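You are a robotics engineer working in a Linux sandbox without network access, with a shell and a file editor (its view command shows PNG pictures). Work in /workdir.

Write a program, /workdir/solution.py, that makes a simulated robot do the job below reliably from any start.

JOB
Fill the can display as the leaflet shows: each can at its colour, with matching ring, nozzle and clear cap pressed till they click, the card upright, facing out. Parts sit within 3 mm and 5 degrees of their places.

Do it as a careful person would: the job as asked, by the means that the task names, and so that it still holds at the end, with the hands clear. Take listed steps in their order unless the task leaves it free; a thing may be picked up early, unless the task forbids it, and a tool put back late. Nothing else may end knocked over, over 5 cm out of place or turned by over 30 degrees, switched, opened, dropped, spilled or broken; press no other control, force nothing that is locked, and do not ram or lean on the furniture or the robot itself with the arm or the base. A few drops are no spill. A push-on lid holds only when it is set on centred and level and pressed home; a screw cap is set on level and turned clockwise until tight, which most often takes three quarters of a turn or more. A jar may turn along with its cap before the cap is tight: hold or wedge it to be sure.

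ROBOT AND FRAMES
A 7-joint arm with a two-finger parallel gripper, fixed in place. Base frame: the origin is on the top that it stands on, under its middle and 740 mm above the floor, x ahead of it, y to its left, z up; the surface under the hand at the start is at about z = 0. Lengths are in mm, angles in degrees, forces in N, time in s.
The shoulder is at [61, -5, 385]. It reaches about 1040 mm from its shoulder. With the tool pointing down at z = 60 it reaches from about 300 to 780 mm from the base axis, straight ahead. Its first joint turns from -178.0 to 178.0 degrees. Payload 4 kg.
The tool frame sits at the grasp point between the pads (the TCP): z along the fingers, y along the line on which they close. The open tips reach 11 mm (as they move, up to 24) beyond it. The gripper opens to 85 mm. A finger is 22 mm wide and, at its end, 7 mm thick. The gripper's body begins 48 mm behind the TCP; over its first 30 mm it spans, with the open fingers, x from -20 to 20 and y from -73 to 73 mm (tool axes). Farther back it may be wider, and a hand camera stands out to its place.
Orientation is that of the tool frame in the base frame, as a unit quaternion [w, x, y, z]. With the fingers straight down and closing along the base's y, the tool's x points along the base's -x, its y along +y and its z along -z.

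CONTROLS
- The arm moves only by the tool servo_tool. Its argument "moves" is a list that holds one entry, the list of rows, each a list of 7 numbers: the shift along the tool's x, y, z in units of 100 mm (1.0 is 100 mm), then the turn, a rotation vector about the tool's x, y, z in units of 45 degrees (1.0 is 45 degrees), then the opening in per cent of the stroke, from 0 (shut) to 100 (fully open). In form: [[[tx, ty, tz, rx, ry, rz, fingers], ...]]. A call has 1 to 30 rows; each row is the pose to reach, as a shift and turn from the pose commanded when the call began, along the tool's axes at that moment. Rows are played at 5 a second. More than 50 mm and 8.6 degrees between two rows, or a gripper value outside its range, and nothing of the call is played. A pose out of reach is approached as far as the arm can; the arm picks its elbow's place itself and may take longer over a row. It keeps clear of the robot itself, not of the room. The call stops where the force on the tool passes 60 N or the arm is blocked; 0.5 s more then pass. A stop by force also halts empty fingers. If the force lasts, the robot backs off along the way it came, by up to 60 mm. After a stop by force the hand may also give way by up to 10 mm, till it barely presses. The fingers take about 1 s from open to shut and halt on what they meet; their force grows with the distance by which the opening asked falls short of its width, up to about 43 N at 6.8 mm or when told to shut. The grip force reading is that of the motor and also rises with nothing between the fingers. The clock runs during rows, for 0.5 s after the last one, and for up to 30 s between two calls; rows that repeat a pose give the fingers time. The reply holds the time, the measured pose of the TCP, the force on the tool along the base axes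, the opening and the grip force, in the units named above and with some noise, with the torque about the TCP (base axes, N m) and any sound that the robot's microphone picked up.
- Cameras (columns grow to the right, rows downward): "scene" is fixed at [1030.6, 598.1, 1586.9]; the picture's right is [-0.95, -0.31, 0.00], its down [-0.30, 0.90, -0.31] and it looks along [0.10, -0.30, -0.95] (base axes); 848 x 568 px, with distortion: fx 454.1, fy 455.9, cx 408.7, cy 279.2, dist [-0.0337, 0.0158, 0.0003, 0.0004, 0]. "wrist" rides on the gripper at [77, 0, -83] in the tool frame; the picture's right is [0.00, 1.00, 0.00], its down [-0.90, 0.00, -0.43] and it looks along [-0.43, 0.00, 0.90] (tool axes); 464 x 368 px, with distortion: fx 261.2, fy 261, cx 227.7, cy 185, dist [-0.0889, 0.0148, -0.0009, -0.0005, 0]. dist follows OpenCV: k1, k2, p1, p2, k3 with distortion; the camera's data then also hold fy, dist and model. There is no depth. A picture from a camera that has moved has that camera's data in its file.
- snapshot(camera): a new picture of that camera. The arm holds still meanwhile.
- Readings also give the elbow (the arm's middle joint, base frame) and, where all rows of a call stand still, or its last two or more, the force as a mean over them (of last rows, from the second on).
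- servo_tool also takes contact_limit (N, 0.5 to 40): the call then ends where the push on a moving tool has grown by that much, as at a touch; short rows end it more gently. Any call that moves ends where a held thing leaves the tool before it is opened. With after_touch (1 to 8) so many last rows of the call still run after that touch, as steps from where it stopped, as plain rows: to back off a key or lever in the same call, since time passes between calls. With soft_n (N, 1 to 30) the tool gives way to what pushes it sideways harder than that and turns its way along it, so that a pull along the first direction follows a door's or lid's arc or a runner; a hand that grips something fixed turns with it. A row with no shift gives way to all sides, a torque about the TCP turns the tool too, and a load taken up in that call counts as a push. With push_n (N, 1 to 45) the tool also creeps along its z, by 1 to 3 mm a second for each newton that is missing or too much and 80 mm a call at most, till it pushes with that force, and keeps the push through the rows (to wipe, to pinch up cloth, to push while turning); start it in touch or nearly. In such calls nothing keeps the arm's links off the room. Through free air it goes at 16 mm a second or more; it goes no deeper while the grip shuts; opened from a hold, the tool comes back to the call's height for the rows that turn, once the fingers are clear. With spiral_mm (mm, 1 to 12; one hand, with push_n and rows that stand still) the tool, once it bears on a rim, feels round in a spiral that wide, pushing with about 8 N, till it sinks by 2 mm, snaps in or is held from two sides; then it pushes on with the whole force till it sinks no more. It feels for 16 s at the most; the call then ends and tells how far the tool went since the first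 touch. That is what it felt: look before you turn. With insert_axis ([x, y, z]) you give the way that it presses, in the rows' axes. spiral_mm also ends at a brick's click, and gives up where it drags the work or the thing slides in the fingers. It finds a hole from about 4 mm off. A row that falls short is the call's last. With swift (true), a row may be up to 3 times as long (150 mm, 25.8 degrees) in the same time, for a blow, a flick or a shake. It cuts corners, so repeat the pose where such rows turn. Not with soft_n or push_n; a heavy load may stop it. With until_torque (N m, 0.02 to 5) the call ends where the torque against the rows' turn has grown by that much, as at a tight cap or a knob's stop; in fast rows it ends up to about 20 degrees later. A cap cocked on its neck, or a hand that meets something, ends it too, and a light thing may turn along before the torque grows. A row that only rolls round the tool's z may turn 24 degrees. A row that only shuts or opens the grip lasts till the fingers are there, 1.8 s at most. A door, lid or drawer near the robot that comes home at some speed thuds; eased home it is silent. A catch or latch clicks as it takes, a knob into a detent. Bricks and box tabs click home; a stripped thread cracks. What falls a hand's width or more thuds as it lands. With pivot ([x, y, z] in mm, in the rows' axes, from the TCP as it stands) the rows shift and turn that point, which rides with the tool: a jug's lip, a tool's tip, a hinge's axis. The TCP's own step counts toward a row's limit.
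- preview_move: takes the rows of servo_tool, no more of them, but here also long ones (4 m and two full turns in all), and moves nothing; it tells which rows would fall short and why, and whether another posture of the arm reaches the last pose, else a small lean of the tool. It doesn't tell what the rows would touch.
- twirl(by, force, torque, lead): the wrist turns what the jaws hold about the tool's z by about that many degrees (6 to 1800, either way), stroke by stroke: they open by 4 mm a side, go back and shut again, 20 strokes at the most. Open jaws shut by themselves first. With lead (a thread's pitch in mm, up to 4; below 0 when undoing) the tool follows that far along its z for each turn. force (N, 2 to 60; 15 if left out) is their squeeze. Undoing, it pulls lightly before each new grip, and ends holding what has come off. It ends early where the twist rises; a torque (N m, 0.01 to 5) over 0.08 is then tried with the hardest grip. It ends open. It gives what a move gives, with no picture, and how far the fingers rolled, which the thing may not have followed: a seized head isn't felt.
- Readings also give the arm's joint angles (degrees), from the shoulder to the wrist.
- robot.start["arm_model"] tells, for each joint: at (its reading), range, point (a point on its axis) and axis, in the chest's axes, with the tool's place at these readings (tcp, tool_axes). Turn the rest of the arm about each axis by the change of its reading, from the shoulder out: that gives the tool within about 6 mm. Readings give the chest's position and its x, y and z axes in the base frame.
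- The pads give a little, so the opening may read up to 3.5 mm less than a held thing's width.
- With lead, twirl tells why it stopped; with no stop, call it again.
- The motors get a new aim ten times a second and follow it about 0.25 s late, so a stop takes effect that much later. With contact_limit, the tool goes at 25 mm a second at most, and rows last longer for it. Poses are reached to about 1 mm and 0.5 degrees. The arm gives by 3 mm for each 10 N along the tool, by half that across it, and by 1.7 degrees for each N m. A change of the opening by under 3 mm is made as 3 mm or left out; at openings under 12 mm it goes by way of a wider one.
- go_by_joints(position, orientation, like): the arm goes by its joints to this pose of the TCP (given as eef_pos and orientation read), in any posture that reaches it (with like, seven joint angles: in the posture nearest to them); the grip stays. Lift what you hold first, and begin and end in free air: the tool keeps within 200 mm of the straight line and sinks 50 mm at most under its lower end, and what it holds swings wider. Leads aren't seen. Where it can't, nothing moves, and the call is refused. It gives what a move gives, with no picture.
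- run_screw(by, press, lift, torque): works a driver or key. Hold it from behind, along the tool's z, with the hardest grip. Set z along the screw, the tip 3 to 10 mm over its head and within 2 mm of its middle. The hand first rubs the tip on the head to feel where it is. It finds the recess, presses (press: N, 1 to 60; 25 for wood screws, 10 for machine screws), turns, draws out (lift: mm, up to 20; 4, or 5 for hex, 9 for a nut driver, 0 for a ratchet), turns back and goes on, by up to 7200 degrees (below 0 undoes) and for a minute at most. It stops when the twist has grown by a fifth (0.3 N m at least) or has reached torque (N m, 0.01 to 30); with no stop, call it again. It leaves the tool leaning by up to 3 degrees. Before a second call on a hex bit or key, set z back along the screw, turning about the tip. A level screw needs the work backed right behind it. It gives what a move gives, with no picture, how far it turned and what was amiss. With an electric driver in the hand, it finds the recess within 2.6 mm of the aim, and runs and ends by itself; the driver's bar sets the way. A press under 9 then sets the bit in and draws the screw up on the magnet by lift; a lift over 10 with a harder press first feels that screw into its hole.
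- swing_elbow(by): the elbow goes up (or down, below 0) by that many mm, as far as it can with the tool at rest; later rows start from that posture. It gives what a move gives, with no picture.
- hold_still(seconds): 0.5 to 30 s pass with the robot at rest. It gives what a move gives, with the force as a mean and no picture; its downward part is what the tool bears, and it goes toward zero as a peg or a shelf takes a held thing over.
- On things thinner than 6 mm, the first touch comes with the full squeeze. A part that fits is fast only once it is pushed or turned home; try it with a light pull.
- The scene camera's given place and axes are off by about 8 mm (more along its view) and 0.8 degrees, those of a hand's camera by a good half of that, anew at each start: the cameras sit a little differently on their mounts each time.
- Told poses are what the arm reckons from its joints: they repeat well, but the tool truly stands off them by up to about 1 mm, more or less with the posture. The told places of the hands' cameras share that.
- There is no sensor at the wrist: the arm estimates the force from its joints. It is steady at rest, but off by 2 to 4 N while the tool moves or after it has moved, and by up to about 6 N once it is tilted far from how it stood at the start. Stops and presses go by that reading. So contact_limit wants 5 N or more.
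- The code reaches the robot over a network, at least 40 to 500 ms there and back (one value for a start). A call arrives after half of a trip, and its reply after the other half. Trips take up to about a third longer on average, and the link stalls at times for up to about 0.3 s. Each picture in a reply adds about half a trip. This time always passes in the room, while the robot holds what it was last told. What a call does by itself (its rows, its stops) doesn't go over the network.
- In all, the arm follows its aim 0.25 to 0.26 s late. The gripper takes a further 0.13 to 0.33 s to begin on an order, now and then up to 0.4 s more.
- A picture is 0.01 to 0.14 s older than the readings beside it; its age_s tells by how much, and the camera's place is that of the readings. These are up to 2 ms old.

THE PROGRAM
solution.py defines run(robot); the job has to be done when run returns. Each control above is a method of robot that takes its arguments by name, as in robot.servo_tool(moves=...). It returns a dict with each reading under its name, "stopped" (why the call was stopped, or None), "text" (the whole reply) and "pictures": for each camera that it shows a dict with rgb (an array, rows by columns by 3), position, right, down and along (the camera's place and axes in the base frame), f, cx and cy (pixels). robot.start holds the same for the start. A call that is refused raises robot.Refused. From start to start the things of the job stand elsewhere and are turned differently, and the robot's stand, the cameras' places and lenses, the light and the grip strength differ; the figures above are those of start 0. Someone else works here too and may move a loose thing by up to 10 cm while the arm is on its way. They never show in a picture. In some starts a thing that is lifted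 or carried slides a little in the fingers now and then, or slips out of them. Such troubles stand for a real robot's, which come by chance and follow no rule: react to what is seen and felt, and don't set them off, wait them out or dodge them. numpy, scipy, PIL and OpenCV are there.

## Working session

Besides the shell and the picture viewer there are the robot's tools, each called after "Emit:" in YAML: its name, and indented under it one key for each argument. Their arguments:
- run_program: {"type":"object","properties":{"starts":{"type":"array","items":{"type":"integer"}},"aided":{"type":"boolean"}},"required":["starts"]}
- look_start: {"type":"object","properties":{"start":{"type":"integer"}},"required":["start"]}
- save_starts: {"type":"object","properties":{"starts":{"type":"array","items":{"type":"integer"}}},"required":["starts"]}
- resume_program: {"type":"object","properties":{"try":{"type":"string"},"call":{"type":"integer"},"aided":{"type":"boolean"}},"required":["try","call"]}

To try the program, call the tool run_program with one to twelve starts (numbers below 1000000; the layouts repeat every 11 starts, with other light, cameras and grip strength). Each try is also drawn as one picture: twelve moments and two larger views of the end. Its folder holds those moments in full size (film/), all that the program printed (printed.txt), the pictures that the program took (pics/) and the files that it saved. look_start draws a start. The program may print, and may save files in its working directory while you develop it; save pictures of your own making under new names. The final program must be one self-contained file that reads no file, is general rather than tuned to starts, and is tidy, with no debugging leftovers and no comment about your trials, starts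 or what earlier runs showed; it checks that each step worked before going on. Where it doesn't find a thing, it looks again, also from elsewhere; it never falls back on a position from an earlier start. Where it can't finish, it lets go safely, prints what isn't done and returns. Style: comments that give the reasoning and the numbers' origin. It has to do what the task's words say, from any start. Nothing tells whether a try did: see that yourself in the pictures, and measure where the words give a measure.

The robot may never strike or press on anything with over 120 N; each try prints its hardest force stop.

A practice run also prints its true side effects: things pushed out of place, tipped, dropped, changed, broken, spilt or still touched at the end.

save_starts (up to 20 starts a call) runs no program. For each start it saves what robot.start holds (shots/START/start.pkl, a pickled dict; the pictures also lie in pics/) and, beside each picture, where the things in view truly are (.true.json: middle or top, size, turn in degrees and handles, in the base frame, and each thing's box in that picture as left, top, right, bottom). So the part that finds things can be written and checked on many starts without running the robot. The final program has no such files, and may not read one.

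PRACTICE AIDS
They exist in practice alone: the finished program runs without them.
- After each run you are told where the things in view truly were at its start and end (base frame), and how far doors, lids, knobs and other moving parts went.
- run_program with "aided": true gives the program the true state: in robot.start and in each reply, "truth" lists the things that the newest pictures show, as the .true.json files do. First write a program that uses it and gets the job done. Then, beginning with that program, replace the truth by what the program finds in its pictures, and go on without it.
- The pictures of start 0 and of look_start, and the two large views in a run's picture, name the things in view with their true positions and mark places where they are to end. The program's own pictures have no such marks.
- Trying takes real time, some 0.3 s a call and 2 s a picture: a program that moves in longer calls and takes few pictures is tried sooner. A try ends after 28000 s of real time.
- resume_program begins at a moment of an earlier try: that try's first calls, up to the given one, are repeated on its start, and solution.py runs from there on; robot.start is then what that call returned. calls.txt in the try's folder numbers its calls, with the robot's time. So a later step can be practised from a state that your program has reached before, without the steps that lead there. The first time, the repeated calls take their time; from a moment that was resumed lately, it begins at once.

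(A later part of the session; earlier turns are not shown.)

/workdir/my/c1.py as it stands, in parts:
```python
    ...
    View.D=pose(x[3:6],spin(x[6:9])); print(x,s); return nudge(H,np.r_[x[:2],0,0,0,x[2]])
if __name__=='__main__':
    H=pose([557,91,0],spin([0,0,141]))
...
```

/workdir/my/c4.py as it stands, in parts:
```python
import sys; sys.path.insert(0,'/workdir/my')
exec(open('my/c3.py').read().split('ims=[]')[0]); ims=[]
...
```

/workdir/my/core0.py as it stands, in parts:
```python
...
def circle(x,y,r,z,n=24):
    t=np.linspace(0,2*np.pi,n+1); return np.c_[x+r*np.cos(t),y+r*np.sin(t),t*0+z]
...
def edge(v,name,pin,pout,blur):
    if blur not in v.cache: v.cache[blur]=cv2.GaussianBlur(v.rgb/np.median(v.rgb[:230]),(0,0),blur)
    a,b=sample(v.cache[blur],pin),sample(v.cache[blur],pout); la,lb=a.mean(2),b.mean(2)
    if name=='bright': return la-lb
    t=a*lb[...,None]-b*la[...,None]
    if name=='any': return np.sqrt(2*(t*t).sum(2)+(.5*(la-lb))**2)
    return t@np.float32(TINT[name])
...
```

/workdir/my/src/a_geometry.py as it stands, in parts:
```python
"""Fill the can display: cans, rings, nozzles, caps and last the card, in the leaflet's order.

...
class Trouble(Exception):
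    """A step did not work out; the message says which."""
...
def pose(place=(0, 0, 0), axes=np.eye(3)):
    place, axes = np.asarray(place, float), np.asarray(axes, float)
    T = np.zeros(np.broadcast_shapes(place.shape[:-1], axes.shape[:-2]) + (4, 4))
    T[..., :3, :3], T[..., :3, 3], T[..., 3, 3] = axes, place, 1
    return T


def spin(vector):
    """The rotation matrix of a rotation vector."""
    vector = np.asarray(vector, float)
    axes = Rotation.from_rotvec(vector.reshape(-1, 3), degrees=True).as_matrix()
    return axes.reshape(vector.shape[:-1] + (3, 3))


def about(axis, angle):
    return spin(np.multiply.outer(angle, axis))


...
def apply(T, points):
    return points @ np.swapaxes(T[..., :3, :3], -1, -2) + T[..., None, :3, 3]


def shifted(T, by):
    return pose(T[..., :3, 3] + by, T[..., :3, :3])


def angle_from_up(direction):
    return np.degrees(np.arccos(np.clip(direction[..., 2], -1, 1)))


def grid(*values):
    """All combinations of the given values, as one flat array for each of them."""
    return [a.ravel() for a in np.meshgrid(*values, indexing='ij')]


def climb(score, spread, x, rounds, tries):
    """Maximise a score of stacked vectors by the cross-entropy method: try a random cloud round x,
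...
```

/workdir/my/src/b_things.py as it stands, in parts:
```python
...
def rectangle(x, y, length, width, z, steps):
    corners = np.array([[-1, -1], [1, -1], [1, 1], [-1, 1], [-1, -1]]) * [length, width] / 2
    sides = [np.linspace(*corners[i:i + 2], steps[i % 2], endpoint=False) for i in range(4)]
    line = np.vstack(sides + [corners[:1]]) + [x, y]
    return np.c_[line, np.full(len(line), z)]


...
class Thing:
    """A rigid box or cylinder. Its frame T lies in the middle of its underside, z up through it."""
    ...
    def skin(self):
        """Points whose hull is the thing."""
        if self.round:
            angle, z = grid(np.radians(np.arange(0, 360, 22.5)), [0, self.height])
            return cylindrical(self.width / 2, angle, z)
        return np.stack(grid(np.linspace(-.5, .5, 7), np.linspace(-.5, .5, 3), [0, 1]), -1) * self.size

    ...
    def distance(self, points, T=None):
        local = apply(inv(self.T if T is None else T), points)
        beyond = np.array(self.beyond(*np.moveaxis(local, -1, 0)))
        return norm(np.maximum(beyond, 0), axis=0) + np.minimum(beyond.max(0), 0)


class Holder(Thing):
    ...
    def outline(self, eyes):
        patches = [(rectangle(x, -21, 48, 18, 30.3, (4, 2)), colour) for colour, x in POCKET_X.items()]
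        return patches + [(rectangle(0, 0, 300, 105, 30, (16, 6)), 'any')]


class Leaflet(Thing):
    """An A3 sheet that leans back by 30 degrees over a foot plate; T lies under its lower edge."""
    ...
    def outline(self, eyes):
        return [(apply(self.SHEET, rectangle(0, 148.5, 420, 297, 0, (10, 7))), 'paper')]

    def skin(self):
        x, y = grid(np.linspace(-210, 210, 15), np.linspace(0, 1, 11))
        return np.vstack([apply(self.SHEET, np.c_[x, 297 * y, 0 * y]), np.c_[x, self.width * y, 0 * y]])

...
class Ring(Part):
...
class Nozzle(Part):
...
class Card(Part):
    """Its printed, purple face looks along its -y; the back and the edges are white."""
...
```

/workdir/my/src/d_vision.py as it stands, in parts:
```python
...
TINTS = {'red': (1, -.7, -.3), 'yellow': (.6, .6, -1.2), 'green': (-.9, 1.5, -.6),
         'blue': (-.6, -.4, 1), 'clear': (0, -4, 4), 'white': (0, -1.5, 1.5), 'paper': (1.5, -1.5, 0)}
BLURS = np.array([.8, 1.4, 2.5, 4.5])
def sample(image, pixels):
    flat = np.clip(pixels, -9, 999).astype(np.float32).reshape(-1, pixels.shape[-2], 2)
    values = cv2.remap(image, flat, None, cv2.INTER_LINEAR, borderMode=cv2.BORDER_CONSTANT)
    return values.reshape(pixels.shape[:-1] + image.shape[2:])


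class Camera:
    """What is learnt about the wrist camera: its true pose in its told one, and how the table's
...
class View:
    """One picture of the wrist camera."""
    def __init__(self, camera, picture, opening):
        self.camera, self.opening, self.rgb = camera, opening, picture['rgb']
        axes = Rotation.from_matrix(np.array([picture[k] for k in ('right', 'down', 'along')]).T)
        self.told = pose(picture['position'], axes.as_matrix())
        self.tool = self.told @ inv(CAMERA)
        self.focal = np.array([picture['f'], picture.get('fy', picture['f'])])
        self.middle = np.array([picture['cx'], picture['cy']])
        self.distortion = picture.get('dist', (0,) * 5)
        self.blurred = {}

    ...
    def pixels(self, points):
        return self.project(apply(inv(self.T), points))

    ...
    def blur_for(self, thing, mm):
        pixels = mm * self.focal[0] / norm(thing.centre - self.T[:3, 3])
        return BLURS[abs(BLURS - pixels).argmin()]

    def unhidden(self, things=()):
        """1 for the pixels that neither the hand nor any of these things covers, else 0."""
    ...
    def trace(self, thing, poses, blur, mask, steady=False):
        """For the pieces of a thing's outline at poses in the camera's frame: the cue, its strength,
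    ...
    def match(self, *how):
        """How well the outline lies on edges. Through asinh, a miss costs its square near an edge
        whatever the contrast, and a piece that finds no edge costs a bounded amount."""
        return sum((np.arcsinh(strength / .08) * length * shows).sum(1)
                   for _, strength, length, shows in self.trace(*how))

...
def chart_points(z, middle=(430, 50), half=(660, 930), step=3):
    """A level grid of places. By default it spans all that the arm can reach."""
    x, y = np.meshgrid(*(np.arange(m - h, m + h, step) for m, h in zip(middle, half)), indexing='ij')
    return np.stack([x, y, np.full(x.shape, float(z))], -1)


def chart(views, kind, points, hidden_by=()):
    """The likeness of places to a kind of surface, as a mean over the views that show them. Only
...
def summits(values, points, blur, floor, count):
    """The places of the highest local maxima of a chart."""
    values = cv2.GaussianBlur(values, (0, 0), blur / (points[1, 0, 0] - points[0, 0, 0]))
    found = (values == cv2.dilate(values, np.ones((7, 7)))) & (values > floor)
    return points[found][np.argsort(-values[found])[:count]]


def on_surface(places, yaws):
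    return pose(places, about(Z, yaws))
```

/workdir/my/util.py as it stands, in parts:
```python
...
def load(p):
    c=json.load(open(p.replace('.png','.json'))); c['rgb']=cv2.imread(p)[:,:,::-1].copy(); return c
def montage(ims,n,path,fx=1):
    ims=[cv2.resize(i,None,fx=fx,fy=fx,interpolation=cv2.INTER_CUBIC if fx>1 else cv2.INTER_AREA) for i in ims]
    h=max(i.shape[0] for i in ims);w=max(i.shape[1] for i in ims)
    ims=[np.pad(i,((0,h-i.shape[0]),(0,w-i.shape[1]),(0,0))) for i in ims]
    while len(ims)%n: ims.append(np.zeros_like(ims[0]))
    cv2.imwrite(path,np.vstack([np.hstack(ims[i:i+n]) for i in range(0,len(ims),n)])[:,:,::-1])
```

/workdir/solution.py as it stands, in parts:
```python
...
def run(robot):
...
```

```bash
cd /workdir; cat > my/src/e_scene.py <<'E'


# ------------------------------------------------------------------------------ what is where

BOARD_HEIGHT = 8
SLIDE = np.array([1, 1, 0, 0, 0, .3])       # how a thing may be off that stands flat: x, y and yaw
PRESENT = .45                               # real parts give 0.6 to 1 in Scene.presence, bare places 0.2


class Scene:
    """The things of the job and their surroundings. A thing whose T is None is lost, or in the hand."""

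    def __init__(self):
        self.camera = Camera()
        self.table, self.boards = None, []
        self.leaflet, self.holder, self.card = Leaflet('leaflet'), Holder('holder'), Card('card')
        self.parts = [Can('can', c) for c in COLOURS] + [Ring('ring', c) for c in COLOURS]
        self.parts += [Nozzle('nozzle') for _ in COLOURS] + [Cap('cap') for _ in COLOURS] + [self.card]

    def known(self, but=()):
        return [t for t in (self.leaflet, self.holder, *self.parts) if t.T is not None and t not in but]

    def opaque(self, but=()):
        return [t for t in self.known(but) if not isinstance(t, Cap)]

    def stack(self, pocket):
        return [p for p in self.parts if p.seated and p.pocket == pocket]

    def display(self):
        return [self.holder] + [p for p in self.parts if p.seated]

    def inside_table(self, places):
        """How far places lie inside the table's edge."""
        sides = np.roll(self.table, -1, 0) - self.table
        inward = sides[:, ::-1] * [-1, 1] / norm(sides, axis=1)[:, None]
        return (places[..., :2] @ inward.T - (self.table * inward).sum(1)).min(-1)

    def floor(self, places):
        """The height of the table or board under places."""
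        height = np.zeros(places.shape[:-1])
        for board in self.boards:
            height[board.distance(places * [1, 1, 0] + 4 * Z) < 0] = BOARD_HEIGHT
        return height

    # -- laying outlines over pictures

    def masks(self, thing, views):
        # All views look down, so only what reaches higher than a thing can hide it.
        cover = [t for t in self.opaque([thing]) if t.top > thing.top + 2]
        return [view.unhidden(cover + [h for h in view.held if h.original is not thing]) for view in views]

    def scorer(self, things, views):
        """A function that scores poses of the first thing, the others riding with it, at a blur in mm."""
        looks = [(view, thing, mask, inv(things[0].T) @ thing.T)
                 for thing in things for view, mask in zip(views, self.masks(thing, views))
                 if sample(mask, view.pixels(apply(thing.T, thing.skin() * 1.2))).any()]

        def score(poses, mm):
            return sum((view.match(thing, inv(view.T) @ poses @ relative, view.blur_for(thing, mm), mask, mm < 2)
                        for view, thing, mask, relative in looks), np.zeros(len(poses)))
        return score

    def fit(self, things, views, spread, axes=np.eye(3), doubt=None):
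        """Move things, as one body, to where the views show them, and return the score. Spread tells how
        far they may be off along and about the axes; doubt, where given, what is likely."""
        start, middle, score = things[0].T, things[0].centre, self.scorer(things, views)
        spread = np.array(spread, float) + 1e-6
        doubt = 2 * spread if doubt is None else np.array(doubt, float) + 1e-6

        def poses(x):
            return pose(middle + x[..., :3] @ axes.T, spin(x[..., 3:] @ axes.T)) @ shifted(start, -middle)

        x, reach = np.zeros(6), spread[:3].max()
        for share in (1, .4, .15, .05):
            # One standard deviation costs as much as a quarter of a pixel's miss on a small part.
            x = climb(lambda x: score(poses(x), reach * share) - 3 * np.log1p((x / doubt) ** 2).sum(1),
                      spread * share, x, 5, 24 * (spread > 1e-3).sum())
            if reach * share < .5:
                break
        move = poses(x) @ inv(start)
        for thing in things:
            thing.T = move @ thing.T
        return score(things[0].T[None], 1.5)[0]

    def presence(self, thing, views):
        """The share of a thing's visible outline that has an edge of the right kind, and how much of
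        the outline is visible, in whole outlines."""
        found = visible = shares = 0
        for view, mask in zip(views, self.masks(thing, views)):
            pieces = [(strength, length, shows) for cue, strength, length, shows
                      in view.trace(thing, (inv(view.T) @ thing.T)[None], BLURS[1], mask) if cue in TINTS]
            strength, length, shows = (np.hstack(p) for p in zip(*pieces))
            found += (np.clip(strength / .1, -1, 1) * length * shows).sum()
            visible += (length * shows).sum()
            shares += (length * shows).sum() / length.sum()
        return found / max(visible, 1), shares

    def best_start(self, thing, views, starts, mm, count=1):
        thing.T = starts[len(starts) // 2]
        masks = [view.unhidden(self.opaque([thing])) for view in views]
        scores = sum(view.match(thing, inv(view.T) @ starts, view.blur_for(thing, mm), mask)
                     for view, mask in zip(views, masks))
        return starts[np.argsort(-scores)[:count]]

    def choose(self, thing, views, starts, spread):
        """Fit the thing from each start and keep the best."""
        results = []
        for thing.T in starts:
            results.append((self.fit([thing], views, spread), thing.T))
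        score, thing.T = max(results, key=lambda result: result[0])
        return score

    # -- the surroundings

    def find_table(self, views):
        points = chart_points(0, step=6)
        for _ in range(2):
            green = cv2.blur(chart(views, 'table', points), (3, 3))
            count, labels, stats, _ = cv2.connectedComponentsWithStats(np.uint8(green > .25))
            large = np.isin(labels, 1 + np.flatnonzero(stats[1:, cv2.CC_STAT_AREA] > 400))
            if not large.any():
                raise Trouble('the table is not in view')
            tints = [np.array(view.tints(points[large])[:2]) for view in views]
            tints = np.hstack([t[:, norm(t, axis=0) < .12] for t in tints if t.any()])
            self.camera.table_tint += np.median(tints[:, tints[0] != -self.camera.table_tint[0]], axis=1)
        self.table = np.float64(cv2.convexHull(np.float32(points[large][:, :2]))[:, 0])

    def find_leaflet(self, views):
        """Its lower edge is somewhere on the border of the bare table or boards, with table under its foot."""
        points = chart_points(0, step=6)
        bare = cv2.GaussianBlur(chart(views, 'table', points) + chart(views, 'wood', points), (0, 0), 2)
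        back = -np.stack(np.gradient(bare), -1)
        border = (norm(back, axis=-1) > .06) & (abs(bare - .4) < .2)
        starts = on_surface(points[border], np.degrees(np.arctan2(-back[border, 0], back[border, 1])))
        starts = starts[self.inside_table(apply(starts, 90 * Y[None])[:, 0]) > 0]
        self.choose(self.leaflet, views, self.best_start(self.leaflet, views, starts, 12, 5), 12 * SLIDE * [1, 1, 1, 1, 1, .6])
        self.fit([self.leaflet], views, 3 * SLIDE)

    def find_holder(self, views):
        """Any two of its coloured patches, at the right distance, give a guess."""
        holder, points, guesses = self.holder, chart_points(30), []
        riders = self.display()[1:]
        hidden_by = self.opaque([holder] + riders)
        patches = {c: summits(chart(views, c, points, hidden_by), points, 7, .1, 8) for c in COLOURS}
        for first, second in itertools.combinations(COLOURS, 2):
            for a, b in itertools.product(patches[first], patches[second]):
                if abs(norm(b - a) - (POCKET_X[second] - POCKET_X[first])) < 25:
                    guess = on_surface((a + b) / 2, np.degrees(np.arctan2(*(b - a)[1::-1])))
                    guesses.append(guess @ pose([-(POCKET_X[first] + POCKET_X[second]) / 2, 21, -30]))
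        old = holder.T
        if guesses:
            self.choose(holder, views, self.best_start(holder, views, np.array(guesses), 6, 3), 6 * SLIDE)
        if not guesses or self.presence(holder, views)[0] < PRESENT:
            holder.T = old
            return False
        for part in riders:
            part.T = holder.T @ inv(old) @ part.T
        return True

    def calibrate(self, views):
        """Find the camera's true seat on the hand, as that with which all views agree on the holder."""
        holder, x = self.holder, np.zeros(9)
        start, masks = holder.T, self.masks(holder, views)
        doubt = np.array([4, 4, 4, .5, .5, .5])             # the stated error of the camera's mount

        def poses(x):
            return pose(x[..., :3], spin(x[..., 3:6])), start @ on_surface(x[..., 6:] * [1, 1, 0], x[..., 8])

        def score(x):
            offset, T = poses(x)
            return sum(view.match(holder, inv(view.told @ offset) @ T, blur, mask, blur < 2)
                       for view, mask in zip(views, masks)) - 6 * ((x[:, :6] / doubt) ** 2).sum(1)

        for blur, share in zip(BLURS[[3, 2, 1, 0, 0]], (1, .6, .3, .12, .05)):
            x = climb(score, share * np.r_[doubt, 3, 3, 1], x, 10, 200)
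        self.camera.offset, holder.T = poses(x)

    def find_boards(self, views):
        points = chart_points(BOARD_HEIGHT)
        wood = (chart(views, 'wood', points, self.opaque()) > .3) & (self.inside_table(points) > -10)
        wood = cv2.morphologyEx(np.uint8(wood), cv2.MORPH_OPEN, np.ones((3, 3)))
        count, labels, stats, _ = cv2.connectedComponentsWithStats(wood)
        self.boards = []
        for label in 1 + np.flatnonzero(stats[1:, cv2.CC_STAT_AREA] > 1000):
            middle, size, yaw = cv2.minAreaRect(np.float32(points[labels == label][:, :2]))
            self.boards.append(Thing('board', on_surface([*middle, 0], yaw), (*np.add(size, 3), BOARD_HEIGHT)))

    # -- the loose parts

    def rests(self, part, place):
        """Poses in which a part may rest at a place: standing, and for the tall ones lying."""
        foot = place * [1, 1, 0] + self.floor(place[None])[0] * Z
        if part is self.card:
            return on_surface(foot, np.arange(0, 180, 10))
        lying = pose(foot + part.width / 2 * Z, about(Z, np.arange(0, 360, 30)) @ about(Y, 90))
        lying = lying @ pose(-part.height * (.35 if isinstance(part, Can) else .5) * Z)
        return np.vstack([pose(foot)[None], lying[:0 if isinstance(part, Ring) else None]])

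    def locate(self, part, views, place, within):
        """Fit a part in whatever way it rests near a place, and return the score."""
        rests = self.rests(part, place)
        shifts = np.stack(grid(*[np.linspace(-within, within, 7)] * 2, [0]), -1)
        kinds = [rests] if part is self.card else [rests[:1], rests[1:]]
        starts = [self.best_start(part, views, shifted(kind[:, None], shifts).reshape(-1, 4, 4), within / 4)[0]
                  for kind in kinds if len(kind)]
        reach = max(within / 4, 2)
        spread = [2 * reach, 2 * reach, 0, 0, 0, 5] if part is self.card else [reach, reach, 2, 6, 6, 6]
        return self.choose(part, views, starts, spread)

    def settle(self, part, views):
        """A part that seems to stand or lie nearly flat does so exactly: fit it again that way."""
        tilt = angle_from_up(part.T[:3, 2])
        flat = 90 * round(tilt / 90)
        if abs(tilt - flat) > (25 if isinstance(part, Nozzle) else 6 if flat != 90 else 3):
            return
        axis = np.cross(Z, part.T[:3, 2] + 1e-9 * X)
        axes = about(axis / norm(axis), flat - tilt) @ part.T[:3, :3]
        lift = (part.width if flat == 90 else part.height) / 2
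        floors = np.array([0, BOARD_HEIGHT])
        misses = abs(part.centre[2] - lift - floors)
        best = (misses + 3 * (floors != self.floor(part.centre[None]))).argmin()
        if misses[best] < 5:
            part.T = pose([*part.centre[:2], floors[best] + lift], axes) @ pose(-part.height / 2 * Z)
            self.fit([part], views, [1.5, 1.5, 0, 0, 0, 2 * (flat == 90 or not part.round)])

    def face_card(self, views):
        """Turn the card's frame so that -y is its purple side, which has far less green than the white one."""
        points, votes = apply(self.card.T, np.stack(grid(np.linspace(-40, 40, 9), [0], [25, 35, 45]), -1)), 0
        for view, mask in zip(views, self.masks(self.card, views)):
            red, blue, _ = view.tints(points)
            shows, eye = sample(mask, view.pixels(points)), apply(inv(self.card.T), view.T[None, :3, 3])[0]
            if abs(eye[1]) > .15 * norm(eye):
                votes += (shows * np.clip(red + blue - .3, -.15, .15)).sum() * eye[1] / norm(eye) ** 2
        if votes > 0:
            self.card.T = self.card.T @ pose(axes=about(Z, 180))

    def find(self, part, views):
        """Search the views for a part, and for its lost twins; tell whether it was found."""
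        twins = [p for p in self.parts if p.name == part.name and p.T is None and p is not part]
        kind, z, blur, within = {Can: (part.colour, 35, 12, 24), Ring: (part.colour, 14, 12, 10),
                                 Nozzle: ('white', 18, 4, 6), Cap: ('clear', 28, 12, 12),
                                 Card: ('white', 70, 3, 30)}[type(part)]
        part.T, points, found = None, chart_points(z), []
        values = chart(views, kind, points, self.opaque()) * (self.inside_table(points) > 0)
        for place in summits(values, points, blur, .12, 5 + 3 * len(twins) + 5 * (part is self.card)):
            score = self.locate(part, views, place, within)
            present, visible = self.presence(part, views)
            if present > PRESENT and visible > .6:
                found.append((score / visible ** .5, part.T))
            self.report_candidate(part, place, score, present, visible)
        part.T, waiting = None, [part] + twins
        for _, T in sorted(found, key=lambda f: -f[0]):
            centre = apply(T, part.height / 2 * Z[None])
            if waiting and all(t.distance(centre)[0] > part.width / 5 for t in self.known() + [STAND]):
                waiting[0].T = T
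                self.settle(waiting.pop(0), views)
        if part is self.card and part.T is not None:
            self.face_card(views)
        return part.T is not None

    def report_candidate(self, *a):
        pass
E
sed -i 's/        self.blurred = {}/        self.blurred, self.held = {}, []/' my/src/d_vision.py
cat > my/build.py <<'E'
import glob,sys
fs=sorted(glob.glob('/workdir/my/src/[a-y]_*.py')); s=''.join(open(f).read() for f in fs)
open('/workdir/my/sol.py','w').write(s)
if len(sys.argv)>1:
    if sys.argv[1]!='final': s+='\n\n'+''.join(open(f'/workdir/my/src/z_{n}.py').read() for n in sys.argv[1:])
    open('/workdir/solution.py','w').write(s)
E
cat > my/off.py <<'E'
import sys,glob,json,time,os,subprocess; sys.path.insert(0,'/workdir/my')
os.environ['OMP_NUM_THREADS']=os.environ['OPENBLAS_NUM_THREADS']='1'
import cv2; cv2.setNumThreads(1)
subprocess.run([sys.executable,'/workdir/my/build.py'])
from sol import *
from util import load,montage
np.set_printoptions(suppress=True,precision=1,linewidth=170)
def truth(s): return json.load(open(f'/workdir/shots/{s%11}/pics/000_scene.true.json'))['things']
def mkview(cam,f,op=85):
    v=View(cam,load(f),op); v.name=f; return v
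def overlay(v,things,k=1.,mask=None,box=None,size=None):
    box=box or (0,0); size=size or (int(464*k),int(368*k))
    rgb=v.rgb if mask is None else np.uint8(v.rgb*(.55+.45*mask[...,None]))
    im=cv2.warpAffine(rgb,np.array([[k,0,-k*box[0]],[0,k,-k*box[1]]],float),size,flags=cv2.INTER_CUBIC)
    for t in things:
        if t.T is None: continue
        e=apply(inv(t.T),v.T[None,:3,3])
        for P,c in (t.outline(e) if hasattr(t,'outline') else [(rectangle(0,0,*t.size,(12,12)),0)]):
            for p in (v.pixels(apply(t.T,P.reshape(-1,3)))-box)*k:
                if abs(p).max()<3000: cv2.circle(im,(int(p[0]*8),int(p[1]*8)),7,(255,0,255) if c else (0,255,255),-1,cv2.LINE_AA,3)
    return im
def zoom(v,t,others=(),mask=None,px=380):
    a=v.pixels(apply(t.T,t.skin())); c=(a.min(0)+a.max(0))/2; h=(a.max(0)-a.min(0)).max()/2*1.3+6
    return overlay(v,[t,*others],px/2/h,mask,tuple(c-h),(px,px))
def errs(sc,s):
    out=[]
    for t in truth(s):
        n=t['name'].replace(' pocket','').replace(' colour','').replace('spray ','').replace('clear over','').replace('can display ','').replace('display ','')
        c=[p for p in sc.known() if p.name==n]
        if not c: out.append(f'{n} MISSING'); continue
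        p=min(c,key=lambda p:norm(p.centre-t['centre'])); e=norm(p.centre-t['centre']); dt=angle_from_up(p.T[:3,2])-t['tilt']
        dy=(np.degrees(np.arctan2(p.T[1,0],p.T[0,0]))-t['yaw']+180)%360-180 if not p.round else 0
        if e>3 or abs(dt)>4 or abs(dy)>2: out.append(f'{n} {p.centre-t["centre"]} dt{dt:.0f} dy{dy:.0f}')
    return out
E
cat > my/t1.py <<'E'
from off import *
def one(s):
    t0=time.time(); sc=Scene(); vs=[mkview(sc.camera,f) for f in sorted(glob.glob(f'/workdir/runs/008_start{s}/pics/*wrist.png'))]
    C=[]; sc.report_candidate=lambda p,pl,score,pr,vi:C.append(f'{p.name} {p.centre.round()} t{angle_from_up(p.T[:3,2]):.0f} s{score:.0f} p{pr:.2f} v{vi:.1f}')
    ts=[]
    def lap(): ts.append(time.time()-t0-sum(ts))
    sc.find_table(vs); lap(); sc.find_leaflet(vs); lap(); ok=sc.find_holder(vs); lap(); sc.calibrate(vs); lap(); sc.find_boards(vs); lap()
    for p in sc.parts[:4]+[sc.card]+sc.parts[4:-1]:
        if p.T is None: sc.find(p,vs); lap()
    open(f'/tmp/cand{s}.txt','w').write('\n'.join(C))
    print(s,'tint',sc.camera.table_tint*100,'leaf',sc.leaflet.T[:2,3],'%.2f'%sc.presence(sc.leaflet,vs)[0],'off',sc.camera.offset[:3,3],[b.size[:2].round() for b in sc.boards],'t',np.array(ts).sum().round(),'lost',[p.name for p in sc.parts if p.T is None],errs(sc,s),flush=True)
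    if len(sys.argv)==2: print(np.array(ts))
    pts=chart_points(8); tot=np.zeros(pts.shape); w=np.zeros(pts.shape[:2])+1e-6
    for v in vs:
        m=sample(v.unhidden([sc.leaflet]),v.pixels(pts))*(500/norm(pts-v.T[:3,3],axis=-1))**8; tot+=m[...,None]*sample(v.rgb,v.pixels(pts)); w+=m
    im=np.uint8(tot/w[...,None]); px=lambda P:np.int32(((P[:,:2]-pts[0,0,:2])/3)[:,::-1].round())
    cv2.polylines(im,[px(sc.table)],True,(0,255,255))
    for t in sc.known()+sc.boards: cv2.polylines(im,[cv2.convexHull(px(apply(t.T,t.skin())))],True,(255,0,255))
    return im[::-1,::-1].copy()
if __name__=='__main__':
    from multiprocessing import Pool
    with Pool(2) as P: montage(P.map(one,[int(a) for a in sys.argv[1:]],1),3,'/workdir/my/a.png')
E
cd my; python t1.py 0; cat /tmp/cand0.txt
```

```text
0 tint [ -4.3 -11.5] leaf [314.6 110.1] 0.52 off [ 5.6 -0.7  6. ] [array([216., 300.]), array([184., 253.])] t 21.0 lost [] ['red ring [-0.5  0.9 -0. ] dt17 dy0', 'yellow ring [-0.9  1.9  2.2] dt6 dy0', 'nozzle [-0.6  1.1 -0.6] dt90 dy0', 'cap [ 149.1 -103.4    7.5] dt0 dy0']
[0.3 0.6 2.4 1.2 0.4 1.5 1.6 1.5 1.9 1.6 0.5 0.5 0.5 0.6 3.6 2.8]
red can [490. 325.  16.] t76 s867 p0.49 v4.4
red can [ 406. -226.   71.] t1 s1704 p0.65 v6.4
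yellow can [ 510. -185.   72.] t1 s1979 p0.76 v6.4
yellow can [369. 305.  64.] t14 s665 p0.49 v5.1
green can [651. 433.  64.] t6 s240 p0.62 v2.0
green can [ -81. -465.   23.] t85 s113 p0.08 v1.3
green can [ 414. -132.   72.] t1 s1588 p0.61 v6.5
blue can [501. 324.  21.] t89 s687 p0.37 v4.4
blue can [ 551. -111.   72.] t1 s1680 p0.71 v5.5
blue can [ 101. -484.   63.] t32 s179 p0.31 v1.7
card [-34. 162.  32.] t0 s184 p-0.11 v2.9
card [ -15. -501.   32.] t0 s234 p-0.02 v0.9
card [ -14. -501.   32.] t0 s230 p-0.02 v0.9
card [ -44. -128.   33.] t0 s299 p0.02 v2.2
card [ 603. -177.   40.] t0 s2514 p0.98 v5.5
card [-24. 136.  32.] t0 s188 p0.05 v2.3
card [-146.  240.   32.] t0 s135 p0.27 v0.9
card [ 603. -177.   40.] t0 s2512 p0.98 v5.5
card [ 603. -177.   40.] t0 s2513 p0.98 v5.5
card [ 603. -177.   41.] t0 s2513 p0.98 v5.5
red ring [538. 317.  14.] t17 s949 p1.00 v4.3
yellow ring [365. 295.   8.] t6 s1136 p1.00 v5.3
green ring [652. 433.  11.] t12 s311 p1.00 v2.0
green ring [-118. -435.    7.] t6 s39 p0.27 v1.0
blue ring [463. 328.  15.] t6 s1158 p1.00 v5.1
nozzle [373. 413.  18.] t2 s590 p1.00 v3.4
nozzle [605. 413.  18.] t7 s292 p1.00 v2.0
nozzle [528. 412.  19.] t6 s393 p1.00 v2.5
nozzle [499. 415.  18.] t94 s382 p1.00 v2.3
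nozzle [225. 382.  11.] t12 s83 p0.44 v3.0
nozzle [-52. 214.   9.] t8 s27 p0.48 v0.8
nozzle [-121. -482.    9.] t88 s66 p0.69 v1.1
nozzle [-79. 234.  10.] t86 s49 p0.50 v1.0
nozzle [-116.  240.   12.] t4 s65 p0.87 v1.0
nozzle [ -77. -123.   11.] t92 s109 p0.34 v3.4
nozzle [ -51. -122.   15.] t3 s76 p0.31 v2.5
nozzle [ 52. 334.   7.] t93 s52 p0.91 v0.4
nozzle [ 51. 323.   7.] t94 s39 p0.80 v0.5
nozzle [ 61. 738.   7.] t86 s36 p0.37 v1.0
cap [534. 461.  27.] t5 s386 p1.00 v2.1
cap [244. 375.  19.] t6 s375 p0.91 v3.1
cap [382. 566.  21.] t3 s215 p0.92 v2.1
cap [618. 518.  27.] t5 s238 p0.87 v2.0
cap [-83. 148.  25.] t100 s55 p0.10 v2.0
cap [  61. -110.   21.] t75 s73 p0.11 v1.8
cap [655. 386.  18.] t106 s172 p0.54 v2.0
cap [268. 758.  24.] t93 s58 p0.22 v1.0
cap [ -85. -491.   21.] t97 s75 p0.18 v1.5
cap [ 103. -508.   26.] t94 s207 p0.58 v1.7
cap [ -74. -480.   24.] t93 s85 p0.29 v1.7
cap [402. 294.  11.] t91 s513 p0.38 v5.7
cap [ 31. 184.  23.] t96 s65 p0.22 v1.3
cap [655. 470.  24.] t94 s152 p0.47 v2.0
```

```bash
cd /workdir/my; sed -i 's|found.append((score / visible \*\* .5, part.T))|found.append((present ** 3 * score / visible ** .5, part.T))|' src/e_scene.py; python t1.py 0 1 2 3 4 5 6 7 8 9 10 11
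```

```text
0 tint [ -4.3 -11.5] leaf [314.6 110.1] 0.52 off [ 5.6 -0.7  6. ] [array([216., 300.]), array([184., 253.])] t 23.0 lost [] ['red ring [-0.5  0.9 -0. ] dt17 dy0', 'yellow ring [-0.9  1.9  2.2] dt6 dy0', 'nozzle [-0.6  1.1 -0.6] dt90 dy0']
1 tint [ -6.6 -12.2] leaf [ 493.5 -121.1] 0.69 off [ 0.2 -2.4  1. ] [array([302., 215.]), array([253., 185.])] t 27.0 lost [] ['green can [ 28.2 -28.5  -0.7] dt3 dy0', 'card [-149.3 -663.    -8.5] dt0 dy-4']
2 tint [ -7.3 -10.1] leaf [475.4 -90.8] 0.72 off [ 0.7 -1.7 -0.1] [array([304., 216.]), array([253., 194.])] t 25.0 lost [] ['card [ 0.6 -2.9 -0.5] dt0 dy0', 'cap [-1.4  0.9 -3.5] dt-11 dy0']
3 tint [ -4.3 -13.7] leaf [411.3  13.8] 0.84 off [ -1.6  -3.2 -12.5] [array([304., 217.]), array([254., 185.])] t 26.0 lost [] ['yellow can [ 2.4  1.8 -0.5] dt0 dy0', 'red ring [1.8 1.4 1. ] dt13 dy0', 'nozzle [ 2.6  1.3 -0.6] dt90 dy0', 'yellow ring [ 0.9  4.8 -0.2] dt25 dy0', 'nozzle [ 1.4  1.6 -0.6] dt90 dy0', 'cap [ 1.2  1.6 -0.3] dt7 dy0', 'green ring [ 2.4  0.9 -0.7] dt9 dy0', 'blue ring [1.7 0.2 1.2] dt13 dy0']
4 tint [ -8.6 -13. ] leaf [460.3 -87.1] 0.71 off [ 1.1 -0.2  0.6] [array([302., 215.]), array([253., 184.])] t 23.0 lost ['blue ring'] ['yellow can [-453.3  310.9  -53. ] dt97 dy0', 'card [-139.6 -697.2   -8.5] dt0 dy-4', 'red ring [ 0.4 -1.6  0.5] dt9 dy0', 'yellow ring [ 481.9 -301.6    3.2] dt26 dy0', 'cap [ 2.5 -4.7  2.6] dt7 dy0', 'green ring [ 1.1 -0.7 -0.9] dt15 dy0', 'blue ring MISSING']
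5 tint [ -3.3 -10.4] leaf [460.  -52.6] 0.54 off [ 2.  -2.6  1.5] [array([302., 215.]), array([254., 186.])] t 26.0 lost [] ['yellow ring [-1.2  1.2 -0. ] dt9 dy0']
6 tint [-6.6 -8.6] leaf [188.1 387.5] 0.43 off [-3.1 -1.5  3. ] [array([303., 213.]), array([185., 253.])] t 21.0 lost [] ['blue can [-46.6 416.5  -2.4] dt13 dy0', 'nozzle [ 0.3  2.1 -0.6] dt90 dy0', 'cap [-0.7  1.7 -0.6] dt8 dy0', 'green ring [-0.2  1.7 -0.5] dt-8 dy0', 'nozzle [76.8  1.8  0. ] dt0 dy0', 'cap [-73.7   4.7  -0.6] dt8 dy0', 'blue ring [  53.9 -404.5   -8. ] dt0 dy0']
7 tint [-4.6 -9. ] leaf [183.7 366.4] 0.81 off [2.2 0.6 3.7] [array([303., 216.]), array([188., 253.])] t 22.0 lost [] ['red can [-0.2 35.8  0.9] dt10 dy0', 'red ring [-0.1 -1.   2.5] dt9 dy0', 'yellow ring [0.3 1.4 0.1] dt9 dy0', 'blue ring [-0.6 -0.6  0.5] dt14 dy0']
8 tint [ -5.5 -14.5] leaf [505.9 -85.6] 0.62 off [ 3.4  3.  -0.2] [array([304., 217.]), array([255., 185.])] t 25.0 lost [] ['cap [ 2.1 -1.4  1.8] dt9 dy0']
9 tint [ -4. -13.] leaf [445.6 -65.5] 0.65 off [-1.4 -0.5 -1. ] [array([302., 213.]), array([253., 185.])] t 24.0 lost [] ['green ring [ 2.1 -0.  -4. ] dt-14 dy0']
10 tint [ -4.4 -13.8] leaf [374.5 102.5] 0.58 off [-3.5 -0.3  0.7] [array([184., 253.]), array([215., 302.])] t 25.0 lost [] ['red can [414.5 313.  -41.3] dt63 dy0', 'yellow can [ 10.7   9.4 -42.1] dt72 dy0', 'red ring [-450.  -270.9   -0.2] dt25 dy0', 'cap [ 0.7  0.6 -1.5] dt7 dy0', 'blue ring [-0.8 -0.8  2. ] dt11 dy0']
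11 tint [  0.  -12.9] leaf [316.3 104.2] 0.62 off [  2.2  -2.2 -11.4] [array([303., 213.]), array([185., 253.])] t 23.0 lost [] ['red ring [ 0.7 -0.6  0.9] dt13 dy0', 'cap [ 1.   1.  -1.3] dt8 dy0', 'yellow ring [0.8 0.9 1.7] dt7 dy0', 'green ring [ 0.9 -0.6  1.5] dt-4 dy0', 'cap [ 0.5 -0.   0. ] dt7 dy0', 'blue ring [ 0.9 -0.1  0.5] dt12 dy0']
```

View /workdir/my/a.png

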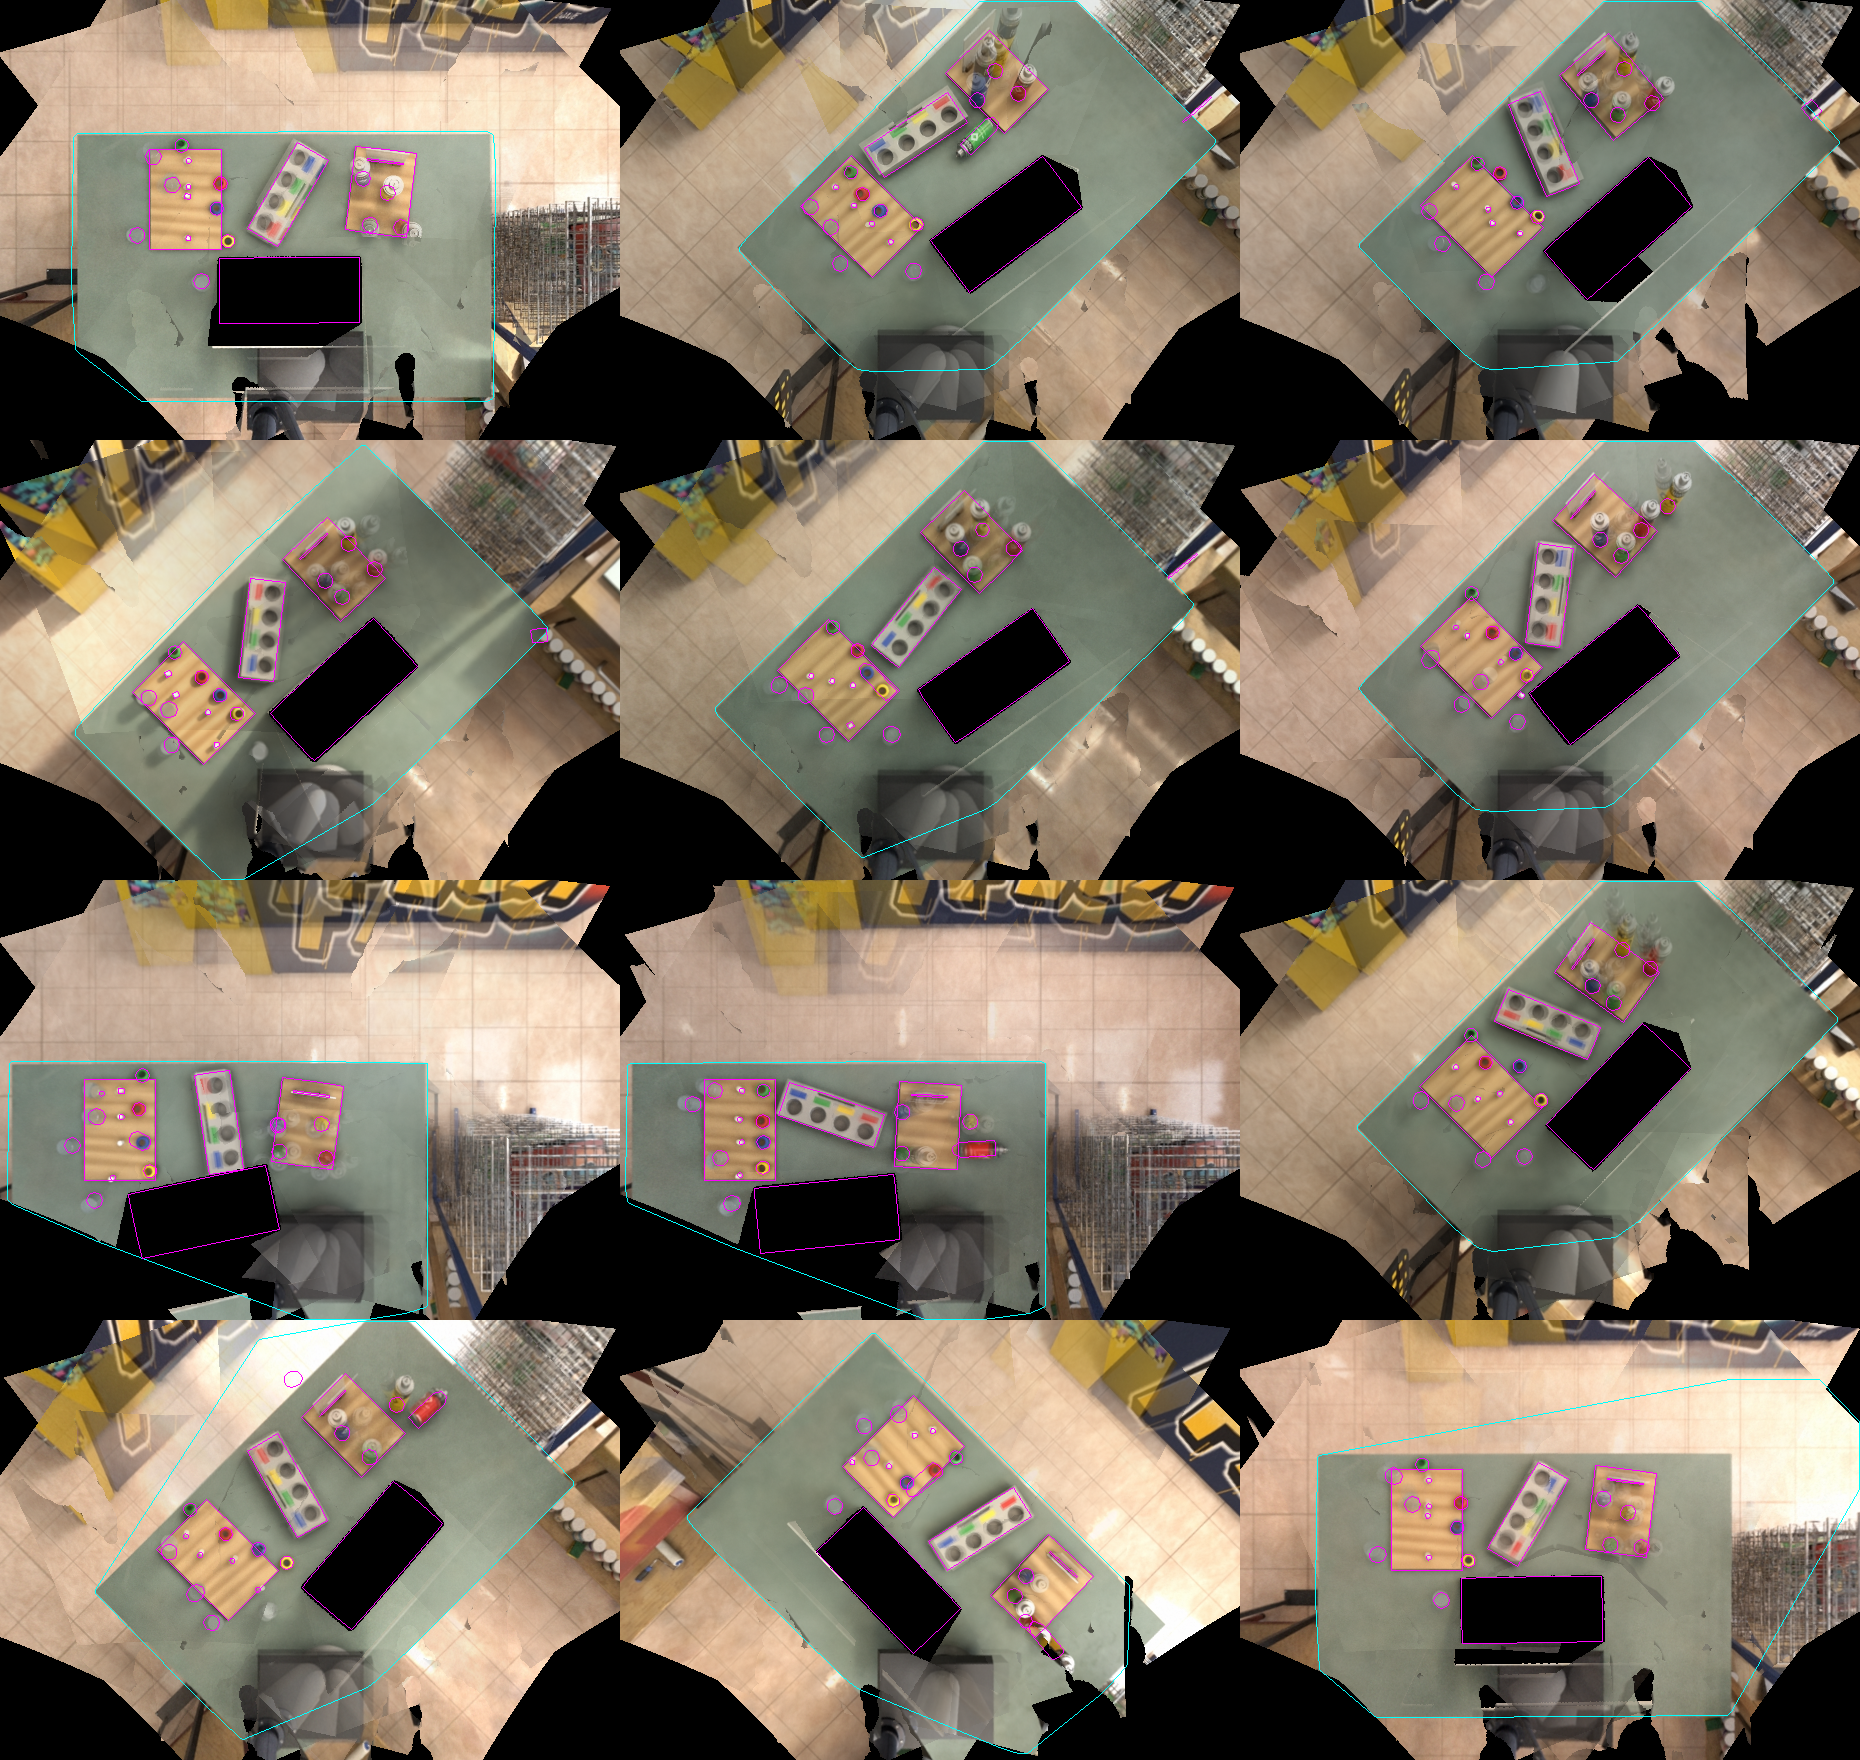

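```bash
cd /workdir/my; cat > t2.py <<'E'
from off import *
ims=[]
for s,ix in ((0,(1,2,3,4)),(6,(1,2,3,4)),(5,(1,2,3,4))):
    sc=Scene(); vs=[mkview(sc.camera,f) for f in sorted(glob.glob(f'/workdir/runs/008_start{s}/pics/*wrist.png'))]
    sc.find_table(vs); sc.find_leaflet(vs); print(sc.leaflet.T[:2,3],sc.presence(sc.leaflet,vs))
    ims+=[overlay(vs[i],[sc.leaflet],1,vs[i].unhidden()) for i in ix]
montage(ims,4,'a.png')
E
python t2.py
```

```text
[314.6 110.1] (np.float32(0.58798933), np.float32(2.8112743))
[188.1 387.5] (np.float32(0.6152911), np.float32(1.6942658))
[460.1 -52.6] (np.float32(0.6682041), np.float32(3.2631726))
```

View /workdir/my/a.png

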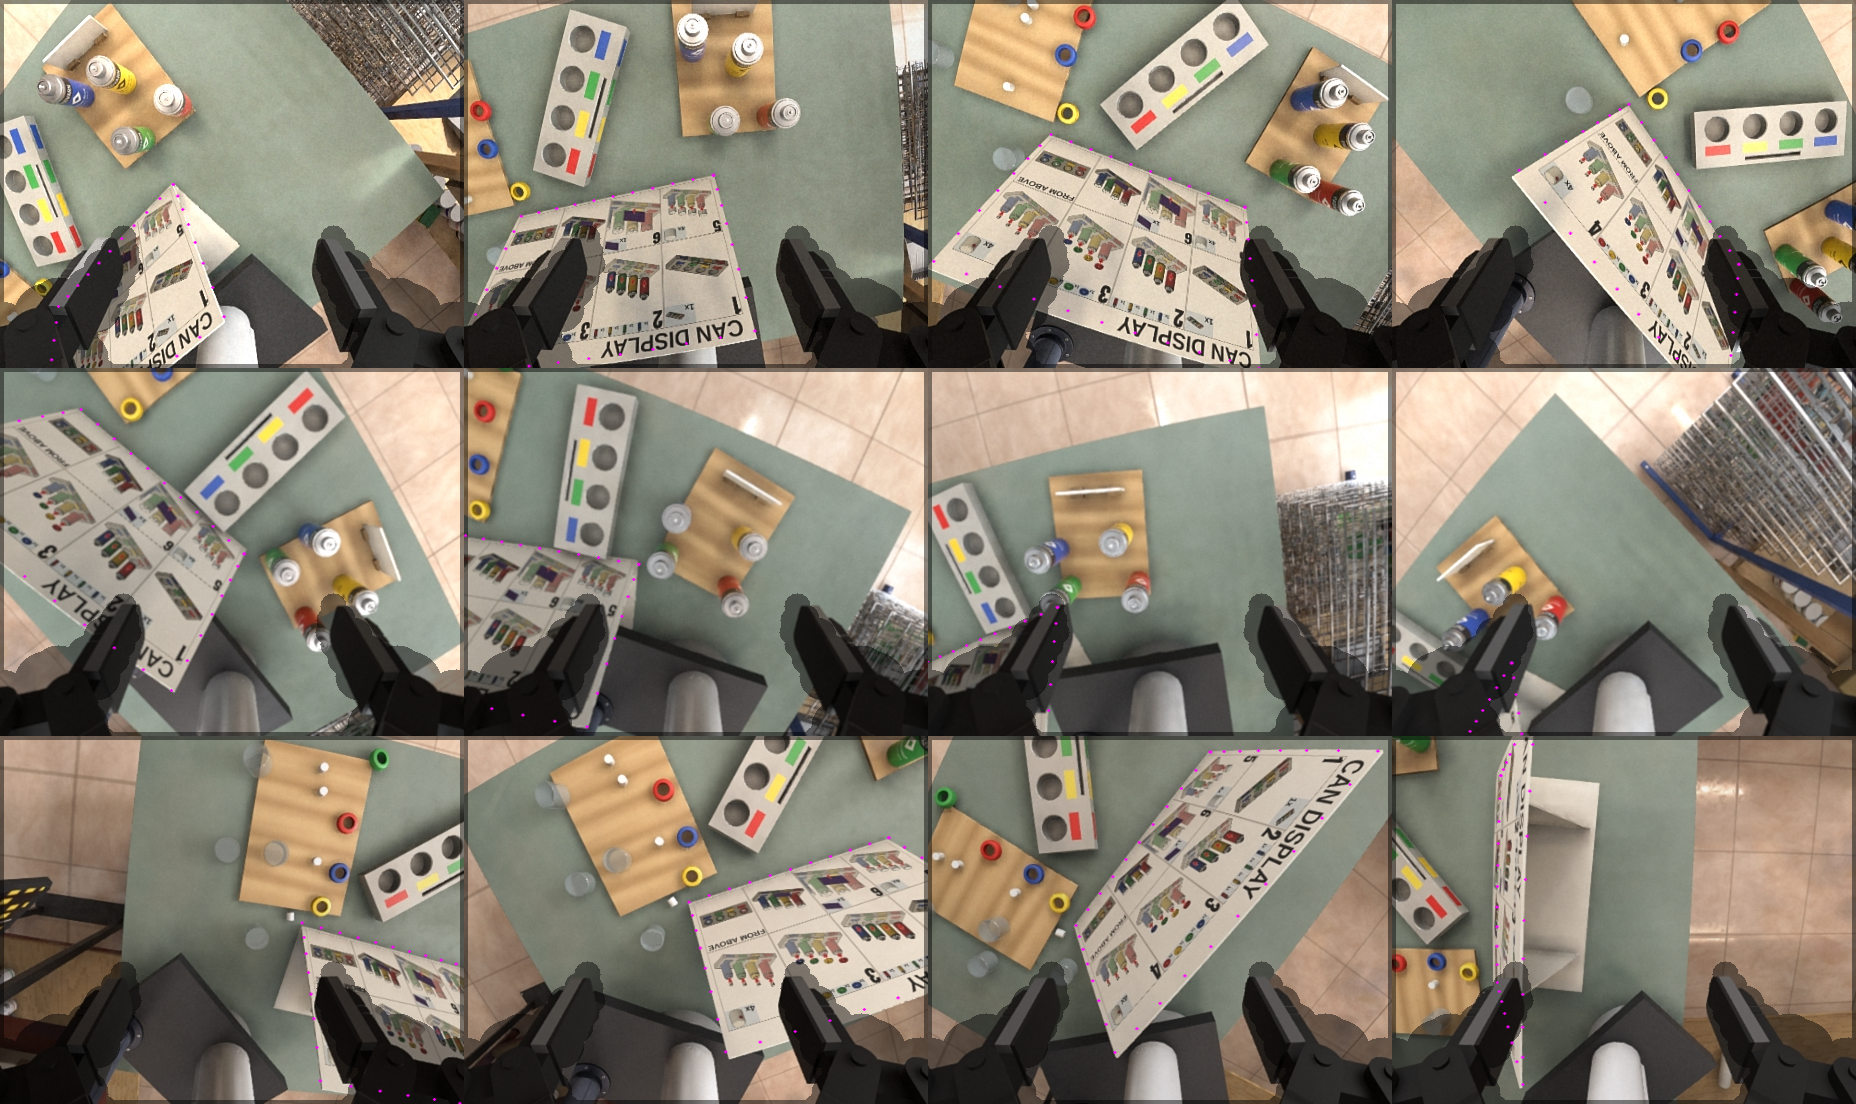

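```bash
cd /workdir/my; cat > t3.py <<'E'
from off import *
class L2(Leaflet):
    def outline(s,e):
        w,L,lean,z0=s.p.T[...,None]; P=rectangle(0,.5,1,1,0,(14,10))[None]; t=np.radians(lean)
        return [(np.stack([P[...,0]*w,P[...,1]*L*np.sin(t),z0+P[...,1]*L*np.cos(t)],-1),'paper')]
for s in (0,1,4,5,8,9):
    sc=Scene(); vs=[mkview(sc.camera,f) for f in sorted(glob.glob(f'/workdir/runs/008_start{s}/pics/*wrist.png'))]
    sc.find_table(vs); sc.find_leaflet(vs); sc.find_holder(vs); sc.calibrate(vs); T=sc.leaflet.T; l=L2('l'); ms=[v.unhidden() for v in vs]
    x=np.zeros(7); p0=np.array([420,305,30,4])
    def f(x):
        l.p=x[:,3:]+p0; P=T@on_surface(x[:,:3]*[1,1,0],x[:,2]); return sum(v.match(l,inv(v.T)@P,b,m,b<2) for v,m in zip(vs,ms))
    for b,k in zip(BLURS[::-1],(1,.6,.3,.1)): x=climb(f,np.array([4,4,.6,4,8,1,3])*k,x,10,200)
    print(s,x[:3],x[3:]+p0)
    if s==5:
        v=vs[4]; T=T@on_surface(x[:3]*[1,1,0],x[2]); pts=chart_points(3,(0,100),(260,150),1); im=sample(v.rgb,v.pixels(apply(T,pts))); im[:,50::50]=255; cv2.imwrite('a.png',im[...,::-1])
E
python t3.py
```

```text
0 [-4.7 -0.3  0. ] [420.4 300.2  30.4   7.6]
1 [-4.7 -0.8 -0.2] [421.1 301.5  30.6   6. ]
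4 [-1.  -0.3 -0.2] [421.5 300.1  30.7   7. ]
5 [-6.9  1.7 -0.2] [421.3 299.9  30.7   7.2]
8 [-2.8  1.3 -1. ] [422.7 300.8  30.5   6.7]
9 [-0.7  2.1 -0.3] [419.3 302.9  30.1   7.3]
```

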